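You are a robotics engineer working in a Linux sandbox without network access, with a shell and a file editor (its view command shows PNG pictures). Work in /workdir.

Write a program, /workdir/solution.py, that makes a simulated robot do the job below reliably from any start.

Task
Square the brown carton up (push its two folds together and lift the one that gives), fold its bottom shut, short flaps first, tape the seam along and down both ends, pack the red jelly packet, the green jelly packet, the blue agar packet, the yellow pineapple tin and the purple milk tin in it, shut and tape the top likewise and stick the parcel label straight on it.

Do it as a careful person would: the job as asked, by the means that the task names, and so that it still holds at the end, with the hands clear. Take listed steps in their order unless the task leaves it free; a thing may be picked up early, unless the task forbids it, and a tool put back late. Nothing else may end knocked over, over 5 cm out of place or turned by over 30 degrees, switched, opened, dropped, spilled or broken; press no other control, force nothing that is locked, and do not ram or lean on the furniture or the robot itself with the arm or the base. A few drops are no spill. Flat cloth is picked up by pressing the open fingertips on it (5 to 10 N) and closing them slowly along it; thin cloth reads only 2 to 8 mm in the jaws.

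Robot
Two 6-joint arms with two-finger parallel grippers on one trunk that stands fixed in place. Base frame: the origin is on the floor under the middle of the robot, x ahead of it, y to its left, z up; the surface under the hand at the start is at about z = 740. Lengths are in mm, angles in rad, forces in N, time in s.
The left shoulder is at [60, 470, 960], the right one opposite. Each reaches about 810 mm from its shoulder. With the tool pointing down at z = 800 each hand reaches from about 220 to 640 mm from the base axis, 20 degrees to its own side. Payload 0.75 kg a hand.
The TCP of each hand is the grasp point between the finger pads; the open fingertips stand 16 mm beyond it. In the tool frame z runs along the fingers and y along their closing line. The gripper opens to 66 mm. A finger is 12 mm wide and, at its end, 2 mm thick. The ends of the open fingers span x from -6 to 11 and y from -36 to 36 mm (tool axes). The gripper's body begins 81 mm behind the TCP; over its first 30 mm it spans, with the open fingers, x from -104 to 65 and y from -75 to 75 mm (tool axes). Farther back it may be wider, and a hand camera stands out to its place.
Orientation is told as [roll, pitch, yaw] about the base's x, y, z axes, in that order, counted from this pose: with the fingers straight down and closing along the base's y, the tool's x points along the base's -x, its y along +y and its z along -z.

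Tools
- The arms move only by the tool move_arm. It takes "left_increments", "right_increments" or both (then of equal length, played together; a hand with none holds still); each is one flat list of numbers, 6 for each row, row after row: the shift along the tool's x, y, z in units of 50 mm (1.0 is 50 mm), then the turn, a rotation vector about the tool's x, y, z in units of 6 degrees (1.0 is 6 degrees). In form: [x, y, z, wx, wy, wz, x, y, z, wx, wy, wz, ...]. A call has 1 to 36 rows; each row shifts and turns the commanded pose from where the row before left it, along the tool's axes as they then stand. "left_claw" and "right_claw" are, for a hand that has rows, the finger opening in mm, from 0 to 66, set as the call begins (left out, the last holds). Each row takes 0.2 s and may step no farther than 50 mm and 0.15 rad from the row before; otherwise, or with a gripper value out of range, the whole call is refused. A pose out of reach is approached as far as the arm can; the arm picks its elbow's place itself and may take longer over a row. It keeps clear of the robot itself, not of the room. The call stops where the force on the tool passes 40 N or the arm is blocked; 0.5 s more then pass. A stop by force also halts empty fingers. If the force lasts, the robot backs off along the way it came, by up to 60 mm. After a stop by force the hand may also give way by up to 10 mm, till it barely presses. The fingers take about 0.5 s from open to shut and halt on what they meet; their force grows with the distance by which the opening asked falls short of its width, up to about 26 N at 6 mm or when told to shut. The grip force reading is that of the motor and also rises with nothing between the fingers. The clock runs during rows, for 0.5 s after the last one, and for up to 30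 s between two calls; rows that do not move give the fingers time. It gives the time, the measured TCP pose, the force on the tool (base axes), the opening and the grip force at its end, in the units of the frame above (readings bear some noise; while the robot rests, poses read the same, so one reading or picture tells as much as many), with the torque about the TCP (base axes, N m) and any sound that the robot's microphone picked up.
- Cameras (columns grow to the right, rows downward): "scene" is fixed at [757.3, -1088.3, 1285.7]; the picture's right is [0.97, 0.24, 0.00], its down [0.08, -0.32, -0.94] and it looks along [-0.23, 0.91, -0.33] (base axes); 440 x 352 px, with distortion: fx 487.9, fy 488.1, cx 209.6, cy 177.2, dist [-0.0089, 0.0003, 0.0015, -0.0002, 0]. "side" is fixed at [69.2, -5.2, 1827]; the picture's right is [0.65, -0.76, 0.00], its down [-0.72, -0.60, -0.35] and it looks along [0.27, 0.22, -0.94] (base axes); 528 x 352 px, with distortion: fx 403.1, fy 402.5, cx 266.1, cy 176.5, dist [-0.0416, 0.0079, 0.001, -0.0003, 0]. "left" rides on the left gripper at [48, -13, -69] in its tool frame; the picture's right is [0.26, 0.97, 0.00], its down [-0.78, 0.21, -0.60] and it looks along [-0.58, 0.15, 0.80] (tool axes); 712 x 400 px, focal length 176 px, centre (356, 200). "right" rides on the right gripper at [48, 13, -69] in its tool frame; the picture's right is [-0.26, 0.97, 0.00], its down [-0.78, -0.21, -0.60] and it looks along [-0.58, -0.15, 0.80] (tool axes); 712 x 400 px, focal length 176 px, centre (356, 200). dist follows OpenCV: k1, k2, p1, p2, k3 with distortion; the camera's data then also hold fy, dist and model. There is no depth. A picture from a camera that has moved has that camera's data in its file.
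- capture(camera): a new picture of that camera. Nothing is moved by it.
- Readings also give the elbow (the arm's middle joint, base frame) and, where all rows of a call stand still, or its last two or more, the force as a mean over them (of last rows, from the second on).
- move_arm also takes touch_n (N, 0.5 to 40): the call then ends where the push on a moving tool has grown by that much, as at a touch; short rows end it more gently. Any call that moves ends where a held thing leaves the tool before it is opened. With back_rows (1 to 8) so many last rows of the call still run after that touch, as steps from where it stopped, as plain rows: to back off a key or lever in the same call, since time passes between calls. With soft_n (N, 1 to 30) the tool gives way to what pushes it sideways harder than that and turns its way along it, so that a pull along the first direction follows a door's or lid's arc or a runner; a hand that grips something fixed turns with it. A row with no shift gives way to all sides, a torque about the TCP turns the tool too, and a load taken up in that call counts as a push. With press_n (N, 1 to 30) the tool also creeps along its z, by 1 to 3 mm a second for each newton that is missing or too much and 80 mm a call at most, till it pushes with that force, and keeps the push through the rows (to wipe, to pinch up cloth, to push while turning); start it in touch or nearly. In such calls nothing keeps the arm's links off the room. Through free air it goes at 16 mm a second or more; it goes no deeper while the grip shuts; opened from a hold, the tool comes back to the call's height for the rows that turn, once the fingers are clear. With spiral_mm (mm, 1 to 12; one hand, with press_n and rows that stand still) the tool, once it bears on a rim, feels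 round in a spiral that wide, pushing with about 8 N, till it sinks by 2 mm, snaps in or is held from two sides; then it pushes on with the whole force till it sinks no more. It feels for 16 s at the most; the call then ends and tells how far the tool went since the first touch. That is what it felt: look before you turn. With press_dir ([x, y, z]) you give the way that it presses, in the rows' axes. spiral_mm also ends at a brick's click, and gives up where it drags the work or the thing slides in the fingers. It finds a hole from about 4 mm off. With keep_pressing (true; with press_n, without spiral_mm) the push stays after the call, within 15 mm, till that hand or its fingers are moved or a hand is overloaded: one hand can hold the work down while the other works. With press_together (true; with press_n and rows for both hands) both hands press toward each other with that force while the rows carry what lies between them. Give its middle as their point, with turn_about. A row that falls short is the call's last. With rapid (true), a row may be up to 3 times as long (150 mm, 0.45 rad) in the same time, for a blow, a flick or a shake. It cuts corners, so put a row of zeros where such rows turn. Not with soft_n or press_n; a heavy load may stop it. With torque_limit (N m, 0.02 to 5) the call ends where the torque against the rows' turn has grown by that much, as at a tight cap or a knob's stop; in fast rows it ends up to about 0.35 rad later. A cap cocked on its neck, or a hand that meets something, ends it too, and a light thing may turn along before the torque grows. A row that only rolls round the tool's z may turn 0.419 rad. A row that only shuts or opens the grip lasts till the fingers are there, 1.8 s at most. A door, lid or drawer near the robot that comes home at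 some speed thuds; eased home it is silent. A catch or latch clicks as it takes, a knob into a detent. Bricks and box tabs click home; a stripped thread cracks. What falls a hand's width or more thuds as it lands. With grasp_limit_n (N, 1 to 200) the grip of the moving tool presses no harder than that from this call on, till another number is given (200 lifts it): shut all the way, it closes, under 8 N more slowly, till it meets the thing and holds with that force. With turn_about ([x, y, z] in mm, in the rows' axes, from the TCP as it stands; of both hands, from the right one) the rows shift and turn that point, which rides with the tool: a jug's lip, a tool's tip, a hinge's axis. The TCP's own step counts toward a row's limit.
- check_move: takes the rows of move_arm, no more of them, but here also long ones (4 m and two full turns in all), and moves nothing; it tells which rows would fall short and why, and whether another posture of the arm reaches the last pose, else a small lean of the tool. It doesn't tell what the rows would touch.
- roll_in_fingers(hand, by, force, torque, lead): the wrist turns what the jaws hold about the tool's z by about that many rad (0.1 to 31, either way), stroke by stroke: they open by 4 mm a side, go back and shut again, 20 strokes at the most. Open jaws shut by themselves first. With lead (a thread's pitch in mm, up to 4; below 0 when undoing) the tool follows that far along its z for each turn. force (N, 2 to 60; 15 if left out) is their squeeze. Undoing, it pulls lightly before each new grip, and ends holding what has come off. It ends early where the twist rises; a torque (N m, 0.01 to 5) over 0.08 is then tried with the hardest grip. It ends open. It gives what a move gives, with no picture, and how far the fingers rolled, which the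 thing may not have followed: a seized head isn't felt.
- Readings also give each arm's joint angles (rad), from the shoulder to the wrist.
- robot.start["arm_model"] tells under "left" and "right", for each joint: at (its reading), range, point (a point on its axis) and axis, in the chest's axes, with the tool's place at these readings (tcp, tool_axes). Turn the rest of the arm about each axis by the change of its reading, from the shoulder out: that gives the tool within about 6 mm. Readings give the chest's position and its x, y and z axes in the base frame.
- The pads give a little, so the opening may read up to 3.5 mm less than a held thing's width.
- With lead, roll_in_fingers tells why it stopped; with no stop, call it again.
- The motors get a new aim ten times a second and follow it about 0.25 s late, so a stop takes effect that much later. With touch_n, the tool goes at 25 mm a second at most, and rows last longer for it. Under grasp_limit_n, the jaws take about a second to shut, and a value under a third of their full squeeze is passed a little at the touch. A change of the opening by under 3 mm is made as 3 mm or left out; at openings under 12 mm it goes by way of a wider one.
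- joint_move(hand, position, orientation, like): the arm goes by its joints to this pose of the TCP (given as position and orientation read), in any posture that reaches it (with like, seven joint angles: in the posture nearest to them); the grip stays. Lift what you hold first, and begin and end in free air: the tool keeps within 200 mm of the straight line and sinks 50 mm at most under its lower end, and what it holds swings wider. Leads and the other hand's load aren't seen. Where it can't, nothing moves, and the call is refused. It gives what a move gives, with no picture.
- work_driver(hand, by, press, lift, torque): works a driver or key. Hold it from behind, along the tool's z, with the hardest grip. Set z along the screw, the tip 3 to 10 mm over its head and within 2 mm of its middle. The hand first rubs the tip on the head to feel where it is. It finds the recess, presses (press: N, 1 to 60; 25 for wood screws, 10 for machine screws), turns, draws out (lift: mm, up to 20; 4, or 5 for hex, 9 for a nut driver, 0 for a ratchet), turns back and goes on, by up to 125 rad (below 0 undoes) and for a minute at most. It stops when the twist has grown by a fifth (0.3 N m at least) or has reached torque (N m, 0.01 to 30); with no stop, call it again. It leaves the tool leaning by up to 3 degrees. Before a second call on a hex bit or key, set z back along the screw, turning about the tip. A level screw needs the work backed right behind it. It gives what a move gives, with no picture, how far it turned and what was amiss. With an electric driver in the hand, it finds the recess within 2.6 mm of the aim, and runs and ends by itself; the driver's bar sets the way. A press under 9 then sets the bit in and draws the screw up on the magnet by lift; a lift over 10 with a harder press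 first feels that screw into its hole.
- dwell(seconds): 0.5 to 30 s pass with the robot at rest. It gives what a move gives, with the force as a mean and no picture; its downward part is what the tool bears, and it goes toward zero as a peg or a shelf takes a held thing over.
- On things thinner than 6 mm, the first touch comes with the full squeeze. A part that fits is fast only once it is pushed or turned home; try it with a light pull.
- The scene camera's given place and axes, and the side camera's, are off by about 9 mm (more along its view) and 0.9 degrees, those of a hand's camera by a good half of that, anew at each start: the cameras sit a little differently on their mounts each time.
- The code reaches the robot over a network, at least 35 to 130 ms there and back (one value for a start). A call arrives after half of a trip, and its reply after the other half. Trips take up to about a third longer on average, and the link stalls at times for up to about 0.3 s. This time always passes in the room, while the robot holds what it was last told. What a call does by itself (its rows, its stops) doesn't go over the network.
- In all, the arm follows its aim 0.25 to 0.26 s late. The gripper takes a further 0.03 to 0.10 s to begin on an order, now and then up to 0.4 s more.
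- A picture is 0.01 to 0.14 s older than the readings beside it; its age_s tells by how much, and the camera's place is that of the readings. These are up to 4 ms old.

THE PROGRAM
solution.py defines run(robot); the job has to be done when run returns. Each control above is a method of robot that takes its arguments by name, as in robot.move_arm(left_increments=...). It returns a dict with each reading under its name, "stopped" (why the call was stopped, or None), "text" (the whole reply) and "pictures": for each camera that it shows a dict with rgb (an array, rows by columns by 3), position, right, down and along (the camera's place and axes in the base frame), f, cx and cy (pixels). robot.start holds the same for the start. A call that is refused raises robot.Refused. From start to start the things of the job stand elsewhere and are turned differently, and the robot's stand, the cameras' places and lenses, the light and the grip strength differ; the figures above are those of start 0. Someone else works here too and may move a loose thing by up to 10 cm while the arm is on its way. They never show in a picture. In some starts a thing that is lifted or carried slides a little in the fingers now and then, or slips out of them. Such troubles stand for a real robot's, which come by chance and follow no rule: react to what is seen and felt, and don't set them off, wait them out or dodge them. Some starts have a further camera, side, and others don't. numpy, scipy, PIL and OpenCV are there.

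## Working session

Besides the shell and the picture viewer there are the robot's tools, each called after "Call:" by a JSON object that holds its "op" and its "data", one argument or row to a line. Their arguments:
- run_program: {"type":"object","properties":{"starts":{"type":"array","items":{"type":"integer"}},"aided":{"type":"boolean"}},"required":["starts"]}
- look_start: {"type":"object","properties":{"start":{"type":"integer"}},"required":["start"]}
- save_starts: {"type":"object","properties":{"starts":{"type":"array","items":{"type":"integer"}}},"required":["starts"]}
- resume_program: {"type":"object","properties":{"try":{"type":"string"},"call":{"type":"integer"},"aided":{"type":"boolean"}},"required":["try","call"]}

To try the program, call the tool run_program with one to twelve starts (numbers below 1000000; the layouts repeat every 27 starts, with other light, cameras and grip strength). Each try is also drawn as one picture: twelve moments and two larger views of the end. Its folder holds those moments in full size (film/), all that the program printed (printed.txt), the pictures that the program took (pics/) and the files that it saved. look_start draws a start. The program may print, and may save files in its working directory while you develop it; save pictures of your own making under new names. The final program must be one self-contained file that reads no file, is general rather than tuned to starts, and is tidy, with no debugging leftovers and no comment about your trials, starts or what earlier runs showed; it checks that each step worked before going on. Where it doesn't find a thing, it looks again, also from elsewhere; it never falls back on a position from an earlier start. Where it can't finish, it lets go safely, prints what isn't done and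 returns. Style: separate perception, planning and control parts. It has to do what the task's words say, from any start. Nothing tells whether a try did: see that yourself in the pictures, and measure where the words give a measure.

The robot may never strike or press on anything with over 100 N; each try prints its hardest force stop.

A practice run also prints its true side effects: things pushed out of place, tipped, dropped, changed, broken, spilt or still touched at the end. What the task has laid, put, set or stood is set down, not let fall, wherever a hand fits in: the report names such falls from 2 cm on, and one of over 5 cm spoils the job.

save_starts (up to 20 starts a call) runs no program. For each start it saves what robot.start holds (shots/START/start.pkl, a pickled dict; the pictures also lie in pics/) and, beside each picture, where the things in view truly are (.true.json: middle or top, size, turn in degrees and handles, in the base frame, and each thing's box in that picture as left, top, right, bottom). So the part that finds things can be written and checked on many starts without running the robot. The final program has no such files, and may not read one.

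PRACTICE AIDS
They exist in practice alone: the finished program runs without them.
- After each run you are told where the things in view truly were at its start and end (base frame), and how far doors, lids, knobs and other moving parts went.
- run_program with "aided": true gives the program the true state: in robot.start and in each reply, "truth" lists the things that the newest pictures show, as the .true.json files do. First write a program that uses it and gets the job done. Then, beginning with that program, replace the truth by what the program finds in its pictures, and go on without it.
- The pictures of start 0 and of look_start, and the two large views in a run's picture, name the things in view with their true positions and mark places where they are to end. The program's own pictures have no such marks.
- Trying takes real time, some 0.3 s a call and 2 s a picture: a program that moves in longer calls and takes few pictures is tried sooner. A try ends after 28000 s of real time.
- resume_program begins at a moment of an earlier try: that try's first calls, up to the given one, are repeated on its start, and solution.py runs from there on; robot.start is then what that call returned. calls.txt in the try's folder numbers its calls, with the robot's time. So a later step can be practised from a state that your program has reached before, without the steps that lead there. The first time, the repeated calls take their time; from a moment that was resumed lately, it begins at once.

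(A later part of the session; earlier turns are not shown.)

View /workdir/view/a.png

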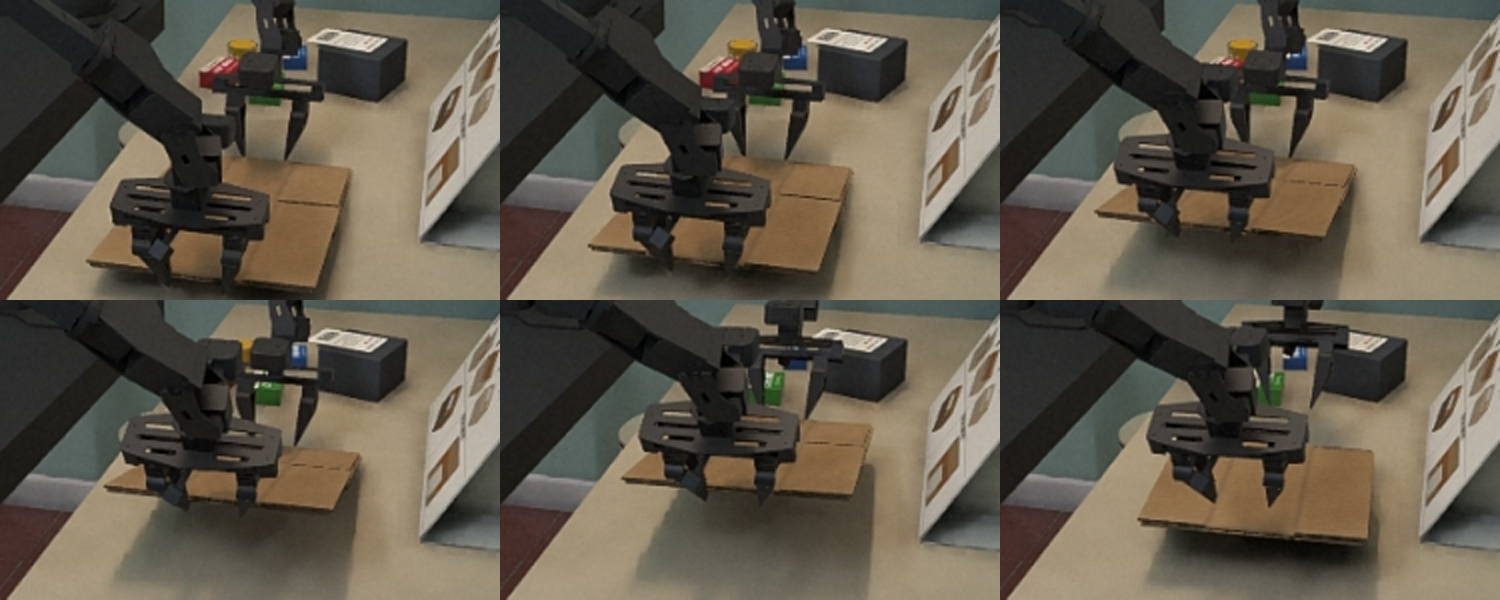

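```bash
cd /workdir; ls; wc -l prog/* dev/* exp/*; cat prog/0_base.py
```

```text
__pycache__
dev
exp
pics
prog
runs
shots
solution.py
src
start0
tools
view
   171 prog/0_base.py
   553 prog/1_see.py
   238 prog/2_plan.py
   151 prog/3_control.py
   193 prog/4_job.py
     2 dev/build.sh
    61 dev/dry.py
    11 dev/dryjob.py
     9 dev/go.sh
    80 dev/harness.py
    31 dev/lib.py
    23 dev/survey.py
    20 exp/cal.py
    26 exp/e1.py
    20 exp/e2.py
    30 exp/e3.py
    16 exp/e4.py
    15 exp/e5.py
    18 exp/e6.py
    21 exp/e7.py
    12 exp/e8.py
    17 exp/f1.py
    13 exp/f2.py
    16 exp/f3.py
    24 exp/f4.py
    30 exp/f5.py
    30 exp/f6.py
    31 exp/f7.py
    19 exp/f8.py
    38 exp/f9.py
    20 exp/g1.py
     9 exp/g10.py
    13 exp/g11.py
    11 exp/g12.py
    16 exp/g13.py
    11 exp/g14.py
    13 exp/g15.py
    21 exp/g16.py
    21 exp/g17.py
    23 exp/g18.py
    28 exp/g2.py
    20 exp/g3.py
    15 exp/g4.py
    11 exp/g5.py
    12 exp/g6.py
    20 exp/g7.py
    24 exp/g8.py
    10 exp/g9.py
    21 exp/gun.py
    26 exp/h1.py
    16 exp/h2.py
    17 exp/h3.py
    52 exp/h4.py
     6 exp/l1.py
    32 exp/l2.py
    21 exp/l3.py
     7 exp/l4.py
     7 exp/p1.py
    18 exp/p2.py
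    37 exp/p3.py
    31 exp/p4.py
    47 exp/p5.py
    40 exp/p6.py
    13 exp/p7.py
    25 exp/t1.py
    25 exp/t2.py
    24 exp/t3.py
    25 exp/t4.py
  2707 total
"""Square up, fold, tape, pack and label a carton with two arms.

Lengths are in mm, forces in N, joint angles in rad and all other angles in degrees.
The file has five parts: geometry, perception, planning, control and the job.
"""
from dataclasses import astuple, dataclass, field, replace
from typing import Callable

import cv2
import numpy as np
from scipy.ndimage import map_coordinates
from scipy.spatial.transform import Rotation

# ======================================================================================
# Geometry
# ======================================================================================

DEG = np.pi / 180
X, Y, Z = np.eye(3)
ZERO = np.zeros(3)
HANDS = ('left', 'right')
SIDES = (('left', 1), ('right', -1))
TABLE = 740.0
DOWN = np.diag([-1.0, 1.0, -1.0])


class Trouble(Exception):
    """A step can't be carried out, or didn't work."""


class Unreachable(Trouble):
    """A planned move lies beyond an arm's reach."""


def vec(*values):
    return np.array(values, float)


def unit(v):
    return v / np.linalg.norm(v)


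def turn(rotvec):
    return cv2.Rodrigues(np.asarray(rotvec, float))[0]


def about(axis, degrees):
    return turn(axis * degrees * DEG)


def rotvec(R):
    return Rotation.from_matrix(R).as_rotvec()


def sin(degrees):
    return np.sin(degrees * DEG)


def cos(degrees):
    return np.cos(degrees * DEG)


def heading(v):
    return np.arctan2(v[1], v[0]) / DEG


def wrap(degrees, middle=0.0, period=360.0):
    """The equivalent angle that lies nearest to middle."""
    return middle + (degrees - middle + period / 2) % period - period / 2


def aim(azimuth, tilt, roll=0.0):
    """Tool axes: fingers tilted from straight down toward an azimuth, then rolled."""
    return about(Z, azimuth) @ about(Y, -tilt) @ DOWN @ about(Z, roll)


@dataclass(frozen=True)
class Spot:
    """Where a thing stands on the table: u runs along it, v across it."""
    x: float
    y: float
    yaw: float

    @property
    def U(self):
        return vec(cos(self.yaw), sin(self.yaw), 0)

    @property
    def V(self):
        return vec(-sin(self.yaw), cos(self.yaw), 0)

    def at(self, u=0.0, v=0.0, height=0.0):
        return vec(self.x, self.y, TABLE + height) + u * self.U + v * self.V

    def local(self, point):
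        return about(Z, -self.yaw) @ (point - self.at())

    def shifted(self, u=0.0, v=0.0, yaw=0.0):
        return Spot(*self.at(u, v)[:2], self.yaw + yaw)

    def toward(self, other, share):
        return Spot(self.x + (other.x - self.x) * share, self.y + (other.y - self.y) * share,
                    self.yaw + (other.yaw - self.yaw) * share)

    def distance(self, other):
        return np.hypot(self.x - other.x, self.y - other.y)


SHOULDER = {'left': vec(60, 470, 960), 'right': vec(60, -470, 960)}
JOINT_LOW = vec(-3.054, -1.815, 0.42, -3.054, -1.832, -3.054)
JOINT_HIGH = vec(3.054, 1.2217, 3.106, 3.054, 2.199, 3.054)
MIRROR = vec(-1, 1, 1, -1, 1, -1)
UPPER_ARM, FOREARM, HAND_LENGTH, ELBOW_OFFSET = 305.9, 300.0, 199.8, 0.196
FLANGE = np.array([[0, 0, 1.0], [0, 1, 0], [-1, 0, 0]])
TIP = 16.0


@dataclass
class Posture:
    """An arm at given joint angles."""
    p: np.ndarray
    R: np.ndarray
    axes: np.ndarray
    pivots: np.ndarray

    def jacobian(self, point):
        """How a point on the tool shifts, and the tool turns, with each joint."""
        return np.vstack([np.cross(self.axes, point - self.pivots).T, self.axes.T])


def forward(hand, q):
    base = turn(Z * q[0])
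    lean = q[1] + ELBOW_OFFSET
    shoulder = SHOULDER[hand]
    elbow = shoulder + base @ vec(np.sin(lean), 0, np.cos(lean)) * UPPER_ARM
    forearm = base @ turn(Y * (q[1] + q[2] - np.pi / 2))
    wrist = elbow + FOREARM * forearm[:, 0]
    rolled = forearm @ turn(X * q[3])
    R = rolled @ turn(Y * q[4]) @ turn(X * q[5]) @ FLANGE
    axes = np.array([Z, base[:, 1], base[:, 1], forearm[:, 0], rolled[:, 1], R[:, 2]])
    pivots = np.array([shoulder, shoulder, elbow, wrist, wrist, wrist])
    return Posture(wrist + HAND_LENGTH * R[:, 2], R, axes, pivots)


def inverse(hand, p, R, wrist_up=False):
    """Joint angles for a tool pose, or None where it is out of reach."""
    d = p - HAND_LENGTH * R[:, 2] - SHOULDER[hand]
    c = (d @ d - UPPER_ARM ** 2 - FOREARM ** 2) / (2 * UPPER_ARM * FOREARM)
    if abs(c) > 1:
        return None
    bend = np.arccos(c)
    q0 = np.arctan2(d[1], d[0])
    q1 = (np.arctan2(np.hypot(d[0], d[1]), d[2]) - ELBOW_OFFSET
          - np.arctan2(FOREARM * np.sin(bend), UPPER_ARM + FOREARM * c))
    q2 = bend + ELBOW_OFFSET
    M = (turn(Z * q0) @ turn(Y * (q1 + q2 - np.pi / 2))).T @ R @ FLANGE.T
    s = -1 if wrist_up else 1
    q = vec(q0, q1, q2, np.arctan2(s * M[1, 0], -s * M[2, 0]),
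            s * np.arccos(np.clip(M[0, 0], -1, 1)), np.arctan2(s * M[0, 1], s * M[0, 2]))
    return q if np.all(q > JOINT_LOW + 0.02) and np.all(q < JOINT_HIGH - 0.02) else None


def read_joints(reply, hand):
    q = np.delete(np.array(reply[hand + '_joint angles'], float), 2)
    return q * MIRROR if hand == 'left' else q


def read_pose(reply, hand):
    R = Rotation.from_euler('xyz', reply[hand + '_orientation']).as_matrix() @ DOWN
    return np.array(reply[hand + '_position'], float), R
```

```bash
cd /workdir; cat prog/1_see.py
```

```text
# ======================================================================================
# Perception
# ======================================================================================

# ---- Cameras -------------------------------------------------------------------------

FINGERS_OPEN = ([(0, 116), (130, 130), (305, 136), (322, 160), (190, 400), (0, 400)],
                [(404, 168), (430, 166), (520, 220), (640, 236), (712, 280), (712, 400), (450, 400)])
FINGERS_ANY = ([(0, 116), (130, 130), (330, 136), (712, 190), (712, 400), (0, 400)],)
CALIBRATION_SPREAD = np.r_[[0.6 * DEG] * 3, [2 * DEG] * 3, [4.0] * 3, [0.35 * DEG] * 3]
VIEW_SPREAD = np.r_[[0.4] * 3, [0.08 * DEG] * 3]


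class Calibration:
    """Per hand: six joint offsets, the camera's shift and turn on its mount, and its tint."""

    def __init__(self):
        self.values = {hand: np.zeros(12) for hand in HANDS}
        self.tint = {hand: np.zeros(2) for hand in HANDS}
        self.light = dict.fromkeys(HANDS, 180.0)

    def joints(self, hand):
        return self.values[hand][:6]


class View:
    """One picture of a hand camera, with the joint readings that go with it."""

    def __init__(self, hand, q, gap, picture, calibration):
        self.hand, self.q, self.calibration = hand, q, calibration
        self.rgb = np.asarray(picture['rgb'], np.float32)
        self.f, self.centre = picture['f'], vec(picture['cx'], picture['cy']) - 0.5
        read = forward(hand, q)
        axes = np.column_stack([picture['right'], picture['down'], picture['along']])
        self.mount_p = read.R.T @ (vec(*picture['position']) - read.p)
        self.mount_R = read.R.T @ Rotation.from_matrix(axes).as_matrix()
        self.free = np.ones(self.rgb.shape[:2], np.uint8)
        for outline in FINGERS_OPEN if gap > 63 else FINGERS_ANY:
            cv2.fillPoly(self.free, [np.array(outline, np.int32)], 0)
        if hand == 'right':
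            self.free = self.free[:, ::-1].copy()
        smooth = cv2.GaussianBlur(self.rgb, (0, 0), 0.8) + 3
        self.bright = smooth.max(2)
        self.chroma = np.log(smooth[..., :2] / smooth[..., 1:])
        self.maps = {}
        self.place()

    def place(self):
        values = self.calibration.values[self.hand]
        self.tool = forward(self.hand, self.q + values[:6])
        self.p = self.tool.p + self.tool.R @ (self.mount_p + values[6:9])
        self.R = self.tool.R @ turn(values[9:]) @ self.mount_R

    def twist_by_calibration(self):
        return np.hstack([self.tool.jacobian(self.p), np.kron(np.eye(2), self.tool.R)])

    def project(self, points):
        """Pixels of points; what lies behind the camera lands far outside the picture."""
        seen = (points - self.p) @ self.R
        depth = seen[..., 2:]
        return np.where(depth > 10, self.centre + self.f * seen[..., :2] / np.maximum(depth, 10), -1e4)

    def rays(self, pixels):
        return np.c_[(pixels - self.centre) / self.f, np.ones(len(pixels))] @ self.R.T

    def shows(self, pixels):
        height, width = self.free.shape
        column, row = np.rint(np.clip(pixels, -1, 9999)).astype(int).T
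        inside = (column > 0) & (row > 0) & (column < width - 1) & (row < height - 1)
        return (inside & (self.free[row * inside, column * inside] > 0)).T

    def colour(self, kind):
        """For each pixel, from 0 to 1, how much it looks like this kind of surface."""
        if kind not in self.maps:
            a, b = np.moveaxis(self.chroma - self.calibration.tint[self.hand].astype(np.float32), 2, 0)
            value = COLOURS[kind](a, b, self.bright / self.calibration.light[self.hand]).astype(np.float32)
            if kind in PRINTED:
                value = cv2.morphologyEx(value, cv2.MORPH_CLOSE, np.ones((5, 5), np.uint8))
            self.maps[kind] = value
        return self.maps[kind]

    def sample(self, image, pixels):
        return map_coordinates(image, [pixels[..., 1], pixels[..., 0]], order=1, mode='nearest')

    def colour_at(self, kind, points):
        """The colour's values at points, and which of them are in view."""
        pixels = self.project(points)
        return self.sample(self.colour(kind), pixels), self.shows(pixels)


# ---- Colours: a = log(red / green) and b = log(green / blue), both less the table's ----

def ramp(value, zero, one):
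    return np.clip((value - zero) / (one - zero), 0, 1)


def brownness(a, b, light, most):
    along, off = (0.135 * a + 0.2 * b) / 0.0582, np.abs(0.2 * a - 0.135 * b) / 0.241
    return (ramp(along, 0.15, 0.8) * ramp(along, most + 0.5, most) * ramp(light, 0.1, 0.16)
            * ramp(off - 0.05 * along, 0.08, 0.04))


def hue(direction, width, weak, strong):
    """A colour that lies within width degrees of a direction in the plane of a and b."""
    def likeness(a, b, light):
        along, off = a * cos(direction) + b * sin(direction), b * cos(direction) - a * sin(direction)
        return (ramp(along, weak, strong) * ramp(np.abs(off) - along * np.tan(width * DEG), 0.08, 0.02)
                * ramp(light, 0.05, 0.1))
    return likeness


PRINTED = ('red', 'green', 'blue', 'label')
COLOURS = {
    'gun': hue(-6, 14, 0.15, 0.45),
    'red': hue(-14, 14, 0.15, 0.5),
    'green': hue(142, 22, 0.1, 0.35),
    'blue': hue(240, 16, 0.25, 0.45),
    'yellow': hue(79, 10, 0.2, 0.5),
    'purple': hue(-62, 20, 0.15, 0.35),
    'label': lambda a, b, light: ramp(light, 0.38, 0.6) * ramp(a + b, -0.06, -0.14) * ramp(np.hypot(a, b), 0.4, 0.3),
    'pale': lambda a, b, light: np.log(light + 0.05) - 3 * np.hypot(a + 0.08, b + 0.08),
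    'card': lambda a, b, light: brownness(a, b, light, 1.7),
    'taped card': lambda a, b, light: brownness(a, b, light, 6.0),
    'robot': lambda a, b, light: ramp(light, 0.45, 0.35) * ramp(a + b, 0.2, 0.05),
}


def measure_tint(views):
    """The table's colour and brightness as these views of one camera show it."""
    points = np.array([(x, y, TABLE) for x in range(320, 680, 12) for y in range(-500, 500, 12)], float)
    found = []
    for view in views:
        pixels = view.project(points)
        column, row = pixels[view.shows(pixels)].astype(int).T
        found.append(np.c_[view.chroma[row, column], view.bright[row, column]])
    found = np.concatenate(found)
    found = found[found[:, 2] > 0.6 * np.percentile(found[:, 2], 70)]
    warmth = found[:, 0] + found[:, 1]
    table = found[np.abs(warmth - np.percentile(warmth, 35)) < 0.1]
    return np.median(table[:, :2], axis=0), float(np.median(table[:, 2]))


# ---- Shapes: a model is a list of (prism, axes, place) ---------------------------------

class Prism:
    """A convex outline, counter-clockwise in x and y, drawn out along z.

    One that isn't coloured only hides what lies behind it.
    """

    def __init__(self, outline, low, high, spacing, coloured=True):
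        self.coloured = coloured
        outline = np.array(outline, float)
        n = len(outline)
        sides = np.roll(outline, -1, 0) - outline
        outward = np.c_[sides[:, 1], -sides[:, 0], np.zeros(n)] / np.linalg.norm(sides, axis=1)[:, None]
        self.normals = np.vstack([outward, -Z, Z])
        self.offsets = np.r_[(outward[:, :2] * outline).sum(1), -low, high]
        points, directions, faces = [], [], []
        for i in range(n):
            a, b = outline[i], outline[(i + 1) % n]
            for start, end, pair in ((vec(*a, low), vec(*b, low), (i, n)),
                                     (vec(*a, high), vec(*b, high), (i, n + 1)),
                                     (vec(*a, low), vec(*a, high), (i, (i - 1) % n))):
                count = int(round(np.linalg.norm(end - start) / spacing))
                points += [start + (end - start) * (k + 0.5) / count for k in range(count)]
                directions += [unit(end - start)] * count
                faces += [pair] * count
        self.points, self.directions, self.faces = map(np.array, (points, directions, faces))

    def rim(self, eye):
        """Which edge points lie on the outline as seen from eye."""
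        facing = self.normals @ eye > self.offsets
        return (facing[self.faces[:, 0]] != facing[self.faces[:, 1]]) & self.coloured

    def depth(self, eye, rays):
        """How far along each ray it is met; infinite where it isn't."""
        slope = rays @ self.normals.T
        reach = (self.offsets - self.normals @ eye) / np.where(np.abs(slope) < 1e-9, 1e-9, slope)
        enter = np.where(slope < 0, reach, 0).max(1)
        return np.where(enter < np.where(slope >= 0, reach, np.inf).min(1), enter, np.inf)


def block(xs, ys, zs, spacing=6.0, coloured=True):
    corners = [(xs[0], ys[0]), (xs[1], ys[0]), (xs[1], ys[1]), (xs[0], ys[1])]
    return Prism(corners, *zs, spacing, coloured)


def drum(radius, zs, x=0.0, y=0.0, coloured=True):
    corners = [(x + radius * cos(a), y + radius * sin(a)) for a in range(0, 360, 10)]
    return Prism(corners, *zs, radius * 10 * DEG, coloured)


def standing(shapes, spot, height=0.0):
    return [(shape, about(Z, spot.yaw), spot.at(height=height)) for shape in shapes]


def depth_of(model, eye, rays):
    return np.min([shape.depth((eye - p) @ R, rays @ R) for shape, R, p in model], axis=0)


# The carton: inner length and width, board, flap length, and the hinges' heights over its middle.
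LENGTH, WIDTH, BOARD, FLAP = 210.0, 150.0, 3.5, 75.5
LONG_HINGE, SHORT_HINGE = 45.5, 42.0
HALF_LENGTH, HALF_WIDTH = LENGTH / 2 + BOARD, WIDTH / 2 + BOARD
STANDING, SITTING = LONG_HINGE + FLAP, LONG_HINGE + BOARD / 2
WALLS = [block((0, side), (-BOARD, 0), (-hinge, hinge))
         for side, hinge in ((LENGTH, LONG_HINGE), (WIDTH, SHORT_HINGE))]
FLAPS = [block((4, side - 4), (-BOARD / 2, BOARD / 2), (0, FLAP)) for side in (LENGTH, WIDTH)]


def carton(spot, middle, shear=90.0, flaps=(0, 0, 0, 0)):
    """The carton with its middle so high over the table, or lying on a long wall (None).

    flaps are the upper ones' angles, inward from upright: near, right, far and left.
    """
    across = WIDTH * vec(cos(shear), sin(shear), 0)
    corners = [-X * LENGTH / 2, X * LENGTH / 2, X * LENGTH / 2 + across, -X * LENGTH / 2 + across]
    if middle is None:
        R, p = about(Z, spot.yaw) @ about(X, 90), spot.at(height=BOARD + 1)
    else:
        R = about(Z, spot.yaw)
        p = spot.at(height=middle) - R @ across / 2
    model = []
    for i, (corner, way) in enumerate(zip(corners, (0, shear, 180, 180 + shear))):
        wall, hinge = R @ about(Z, way), (LONG_HINGE, SHORT_HINGE)[i % 2]
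        start = p + R @ corner
        model.append((WALLS[i % 2], wall, start))
        model.append((FLAPS[i % 2], wall @ about(X, -flaps[i]), start + wall @ vec(0, -BOARD / 2, hinge)))
        model.append((FLAPS[i % 2], wall @ about(X, -90 if middle == SITTING else 180),
                      start + wall @ vec(0, -BOARD / 2, -hinge)))
    return model


# The tape gun, in its own axes: x along the handle toward the roller, z along the roll's axle.
GUN_END, GUN_AXIS, ROLLER = 153.0, 29.0, vec(141, -33, 0)
HANDLE = Prism([(10.2, -12), (10.2, 12), (7.5, 15), (-7.5, 15), (-10.2, 12), (-10.2, -12), (-7.5, -15),
                (7.5, -15)], -148.5, -19, 4.0)
GUN_PARTS = [drum(36.5, (25.5, 26), 39, 27), drum(53, (-25, 24), 39, 27, coloured=False),
             block((-40, 100), (-16, 46), (-29, -26), coloured=False)]


def gun(R, p):
    return [(HANDLE, R @ np.column_stack([Y, Z, X]), p)] + [(shape, R, p) for shape in GUN_PARTS]


def lying_gun(spot, flipped):
    """The gun with its roller ahead along the spot's u, or turned end over end."""
    return gun(about(Z, spot.yaw) @ about(Y, 180 * flipped), spot.at(height=GUN_AXIS))


@dataclass(frozen=True)
class Good:
    """A thing to be packed; a tin has the radius of its lid's coloured middle."""
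    name: str
    length: float
    width: float
    height: float
    lid: float = 0.0

    @property
    def kind(self):
        return self.name.split()[0]

    def shapes(self):
        x, y, z = self.length / 2, self.width / 2, self.height
        if self.lid:
            return [drum(self.lid, (z - 0.5, z))]
        return [block((-x, x), (-0.42 * y, y), (z - 0.5, z), 3), block((-x, 0.5 - x), (-y, y), (0, z), 3),
                block((x - 0.5, x), (-y, y), (0, z), 3),
                block((1 - x, x - 1), (1 - y, y - 1), (0, z - 1), coloured=False)]


GOODS = (Good('red jelly packet', 75, 50, 30), Good('green jelly packet', 75, 50, 30),
         Good('blue agar packet', 70, 42, 24), Good('yellow pineapple tin', 52, 52, 36, lid=22.7),
         Good('purple milk tin', 48, 48, 34, lid=21.5))
LABEL_LENGTH, LABEL_WIDTH, FEEDER = 114.0, 76.0, 75.0
LABEL = [block((-LABEL_LENGTH / 2, LABEL_LENGTH / 2), (-LABEL_WIDTH / 2, LABEL_WIDTH / 2), (-0.2, 0), 4)]


# ---- Fitting a model's outline to pictures ---------------------------------------------

@dataclass
class Outline:
    """Points on a model's outline in one view."""
    part: np.ndarray
    local: np.ndarray
    pixels: np.ndarray
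    outward: np.ndarray

    def points(self, model):
        R, p = (np.array([piece[i] for piece in model]) for i in (1, 2))
        return np.einsum('nij,nj->ni', R[self.part], self.local) + p[self.part]


def outline_of(view, model):
    """The outline of a model's coloured parts, as far as it is in view."""
    coloured, others = ([piece for piece in model if piece[0].coloured == flag] for flag in (True, False))
    rims = [shape.rim((view.p - p) @ R) for shape, R, p in model]
    part = np.concatenate([np.full(rim.sum(), i) for i, rim in enumerate(rims)])
    local = np.concatenate([shape.points[rim] for (shape, _, _), rim in zip(model, rims)])
    along = np.concatenate([shape.directions[rim] @ R.T for (shape, R, _), rim in zip(model, rims)])
    points = Outline(part, local, None, None).points(model)
    pixels = view.project(points)
    tangent = view.project(points + along) - pixels
    size = np.linalg.norm(tangent, axis=1)
    keep = np.flatnonzero(view.shows(pixels) & (size > 0.1) & (size < 30))
    normal = tangent[keep, ::-1] * (1, -1) / size[keep, None]
    ahead, behind = (depth_of(coloured, view.p, view.rays(pixels[keep] + k * normal)) < np.inf
                     for k in (0.7, -0.7))
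    normal[ahead] *= -1
    good = (ahead != behind) & (depth_of(coloured, view.p, view.rays(pixels[keep] + 3 * normal)) == np.inf)
    if others:
        good &= depth_of(others, view.p, points[keep] - view.p) > 0.98
    keep = keep[good]
    return Outline(part[keep], local[keep], pixels[keep], normal[good])


def find_edges(view, outline, kind, reach):
    """How far outward of each outline point the colour ends, and how clearly (0 to 1)."""
    offsets = np.arange(-reach - 3, reach + 4)
    line = outline.pixels[:, None] + offsets[:, None] * outline.outward[:, None]
    inside = view.sample(view.colour(kind), line)
    barred = ~view.shows(line)
    if kind != 'label':
        barred |= view.sample(view.colour('robot'), line) > 0.5
    score = (inside[:, :-6] + inside[:, 1:-5] - inside[:, 5:-1] - inside[:, 6:]) / 2
    score += 0.3 * (inside[:, 2:-4] - inside[:, 4:-2])
    score[barred[:, :-6] | barred[:, 6:]] = 0
    best = (score * (1 - 0.4 * np.abs(offsets[3:-3]) / reach)).argmax(1)
    rows = np.arange(len(best))
    near = line[rows[:, None], best[:, None] + np.arange(7)]
    colours = np.stack([view.sample(view.rgb[..., c], near) for c in range(3)], axis=-1)
    colours = np.concatenate([colours, np.full((len(best), 7, 1), 14.0)], axis=-1)
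    pure = colours[:, [0, 6]]
    mix = np.linalg.solve(pure @ pure.transpose(0, 2, 1) + 1e-3 * np.eye(2), pure @ colours.transpose(0, 2, 1))
    share = np.clip(mix[:, 0] / np.maximum(mix.sum(1), 0.05), 0, 1)
    shift = offsets[3:-3][best] - 2.5 + share[:, 1:6].sum(1)
    hidden = barred[:, reach:reach + 7].any(1)
    return shift, ramp(score[rows, best], 0.3, 0.8), hidden


def pixel_gradient(view, points, direction):
    """How the pixel of each point moves along its direction as the point moves."""
    seen = (points - view.p) @ view.R
    depth = seen[:, 2:]
    return (view.f * np.c_[direction, -(direction * seen[:, :2]).sum(1) / depth[:, 0]] / depth) @ view.R.T


@dataclass
class Fit:
    values: np.ndarray
    spread: np.ndarray
    match: float
    count: int

    @property
    def spot(self):
        return Spot(*self.values[:3])


def fit(views, build, start, spread, kind, reaches=(8, 5, 3, 3), calibration=None):
    """Move the values of build(values) till its outline lies on the colour's edges.

    With a calibration, that is fitted too. match is the share of the outline that is found.
    """
    start, n = np.array(start, float), len(start)
    values = start.copy()
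    prior = np.r_[spread, CALIBRATION_SPREAD, CALIBRATION_SPREAD] if calibration else np.array(spread, float)
    for reach in reaches:
        model = build(values)
        nudged = [build(values + 0.05 * e) for e in np.eye(n)]
        systems, seen = [], 0
        for view in views:
            outline = outline_of(view, model)
            if len(outline.part) < 3:
                continue
            shift, clear, hidden = find_edges(view, outline, kind, reach)
            seen += (~hidden | (clear > 0)).sum()
            points = outline.points(model)
            gradient = pixel_gradient(view, points, outline.outward)
            by_camera = -np.c_[gradient, np.cross(points - view.p, gradient)]
            J = np.zeros((len(points), len(prior)))
            for i, other in enumerate(nudged):
                J[:, i] = (gradient * (outline.points(other) - points)).sum(1) / 0.05
            if calibration:
                first = n + 12 * HANDS.index(view.hand)
                J[:, first:first + 12] = by_camera @ view.twist_by_calibration()
            systems.append((J * prior, by_camera * VIEW_SPREAD, shift, clear))
        gone = np.r_[values - start, *calibration.values.values()] if calibration else values - start
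        change, covariance, errors = solve_robustly(systems, gone / prior, max(0.6, reach / 5))
        change *= prior
        values += change[:n]
        if calibration:
            for i, hand in enumerate(HANDS):
                calibration.values[hand] += change[n + 12 * i:n + 12 * i + 12]
            for view in views:
                view.place()
    found = int((errors < 1.5).sum())
    return Fit(values, (np.sqrt(np.diag(covariance)) * prior)[:n], found / max(seen, 1), found)


def solve_robustly(systems, gone, scale):
    """Least squares that lets strays go and lets each camera lie a little off its place."""
    errors = [np.zeros(len(system[2])) for system in systems]
    for width in (8 * scale, 3 * scale, 1.5 * scale, scale, scale):
        H, g, kept = np.eye(len(gone)), -gone, []
        for (J, C, shift, clear), error in zip(systems, errors):
            weight = clear / (1 + (error / width) ** 2) ** 2 / (1.3 * scale) ** 2
            Jw, Cw = J.T * weight, C.T * weight
            own = np.linalg.solve(Cw @ C + np.eye(6), Cw)
            H = H + Jw @ J - Jw @ C @ (own @ J)
            g = g + Jw @ shift - Jw @ C @ (own @ shift)
            kept.append(own)
        change = np.linalg.solve(H, g)
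        errors = [left - C @ (own @ left) for (J, C, shift, _), own in zip(systems, kept)
                  for left in [shift - J @ change]]
    errors = [np.where(system[3] > 0, np.abs(error), 99) for system, error in zip(systems, errors)]
    return change, np.linalg.inv(H), np.concatenate(errors + [[]])


# ---- Finding things --------------------------------------------------------------------

CELL, SEARCH_RADIUS = 2.0, 160.0


def plan_of(views, kind, height, near=None):
    """The colour on a level plane, from -0.5 to 0.5, and 0 where no view shows it."""
    reach = SEARCH_RADIUS + 180
    xs, ys = ((200, 760), (-760, 760)) if near is None else ((c - reach, c + reach) for c in (near.x, near.y))
    x, y = np.meshgrid(np.arange(*xs, CELL), np.arange(*ys, CELL))
    points = np.stack([x, y, np.full_like(x, TABLE + height)], -1)
    total, weights = np.zeros((2, *x.shape))
    for view in views:
        value, shown = view.colour_at(kind, points)
        weight = shown * max(view.p[2] - TABLE - height, 1) ** 1.5 / np.linalg.norm(points - view.p, axis=-1) ** 2.5
        total += (value - 0.5) * weight
        weights += weight
    return points, (total / np.maximum(weights, 1e-12)).astype(np.float32)


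def footprint(model):
    """A model at the origin, seen from above, as a pattern: plus inside, minus around it."""
    coloured = [piece for piece in model if piece[0].coloured]
    size = max(np.linalg.norm((shape.points @ R.T + p)[:, :2], axis=1).max() for shape, R, p in coloured)
    steps = CELL * np.arange(-(size // CELL) - 8, size // CELL + 9)
    x, y = np.meshgrid(steps, steps)
    rays = np.c_[x.ravel(), y.ravel(), np.full(x.size, -1e5)]
    inside = (depth_of(coloured, Z * (TABLE + 1e5), rays) < np.inf).reshape(x.shape).astype(np.uint8)
    around = cv2.dilate(inside, cv2.getStructuringElement(cv2.MORPH_ELLIPSE, (15, 15))) - inside
    return (inside / inside.sum() - around / around.sum()).astype(np.float32)


def likely_spots(views, build, kind, height, near=None, yaws=range(-180, 180, 10), avoid=None):
    """Where the model's footprint fits the colour best: up to three spots, the likeliest first."""
    points, plan = plan_of(views, kind, height, near)
    pattern = footprint(build(Spot(0, 0, 0)))
    middle = (len(pattern) // 2,) * 2
    scores = np.array([cv2.filter2D(plan, -1, cv2.warpAffine(pattern, cv2.getRotationMatrix2D(middle, -yaw, 1),
                                                             pattern.shape), borderType=cv2.BORDER_CONSTANT)
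                       for yaw in yaws])
    best = scores.max(0)

    def within(spot, radius):
        return np.hypot(points[..., 0] - spot.x, points[..., 1] - spot.y) < radius
    if near:
        best[~within(near, SEARCH_RADIUS)] = 0
    if avoid:
        best[within(avoid, 170)] = 0
    spots, least = [], max(0.15, 0.6 * best.max())
    while len(spots) < 3 and best.max() > least:
        cell = np.unravel_index(best.argmax(), best.shape)
        spots.append(Spot(*points[cell][:2], yaws[scores[:, cell[0], cell[1]].argmax()]))
        best[within(spots[-1], 30)] = 0
    return spots


def best_fit(views, build, guesses, spread, kind, reaches=(12, 8, 5, 3, 3), least=0.6):
    """The best of the fits that begin at these guesses, or None where none is convincing."""
    fits = [fit(views, build, guess, spread, kind, reaches) for guess in guesses]
    fits = [f for f in fits if f.match >= least and f.count >= 20 and f.spread[:2].max() < 4]
    return max(fits, key=lambda f: f.match * f.count ** 0.2, default=None)


@dataclass(frozen=True)
class Sought:
    """A thing on the table: its model at a spot, its colour and the height of its top."""
    name: str
    build: Callable
    kind: str
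    height: float
    yaws: range = range(-90, 90, 6)

    def guess(self, views, near=None, avoid=None):
        return likely_spots(views, self.build, self.kind, self.height, near, self.yaws, avoid)

    def find(self, views, near):
        found = best_fit(views, lambda v: self.build(Spot(*v)), map(astuple, self.guess(views, near)),
                         (10, 10, 10), self.kind, (7, 5, 3, 3))
        return found and found.spot


def sought_gun(flipped):
    return Sought('tape gun', lambda spot: lying_gun(spot, flipped), 'gun', GUN_AXIS + 15)


def sought_good(good, floor=0.0):
    shapes = good.shapes()
    return Sought(good.name, lambda spot: standing(shapes, spot, floor), good.kind, floor + good.height,
                  range(1) if good.lid else range(-180, 0, 10))


SOUGHT_LABEL = Sought('label', lambda spot: standing(LABEL, spot, FEEDER), 'label', FEEDER, range(-60, 60, 6))
SOUGHT_CARTON = Sought('carton', lambda spot: carton(spot, None, 2.0), 'card', 8, range(-180, 0, 6))


def find_good(views, good, near):
    """A packet's colour leaves out a pale stripe, which may run along either side."""
    sought = sought_good(good)
    spot = sought.find(views, near)
    if spot is None or good.lid:
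        return spot
    turned = spot.shifted(v=0.29 * good.width, yaw=180)

    def paleness(s):
        stripe = np.array([s.at(u, v * good.width, good.height) for u in range(-28, 29, 4) for v in (-0.42, -0.3)])
        return sum(np.median(view.colour_at('pale', stripe)[0]) for view in views)
    if paleness(turned) > paleness(spot):
        spot = fit(views, lambda v: sought.build(Spot(*v)), astuple(turned), (5, 5, 5), good.kind, (4, 3, 3)).spot
    return replace(spot, yaw=wrap(spot.yaw, -90, 180))


def calibrate(views, calibration):
    """Fit the arms' and the cameras' errors, and the flat carton's place, to the survey."""
    for hand in HANDS:
        calibration.tint[hand], calibration.light[hand] = measure_tint([v for v in views if v.hand == hand])
    spots = SOUGHT_CARTON.guess(views)
    if not spots:
        raise Trouble('the carton is not in sight')
    return fit(views, lambda v: SOUGHT_CARTON.build(Spot(*v)), astuple(spots[0]), (30, 30, 10),
               'card', (30, 24, 16, 10, 6, 4, 3, 3), calibration=calibration)


def find_box(views, guess, middle, flaps=(0, 0, 0, 0), kind='card', least=0.6):
    """The opened carton near a guess: values are its spot, its shear and its upper flaps' angles."""
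    def build(v):
        return carton(Spot(*v[:3]), middle, v[3], v[4:])

    def search(spots):
        return best_fit(views, build, [(*astuple(spot), 90, *flaps) for spot in spots],
                        (20, 20, 10, 8, *[12] * 4), kind, (24, 16, 10, 6, 4, 3), least)
    return search([guess]) or search([guess.shifted(55 * cos(a), 55 * sin(a)) for a in range(0, 360, 60)])
```

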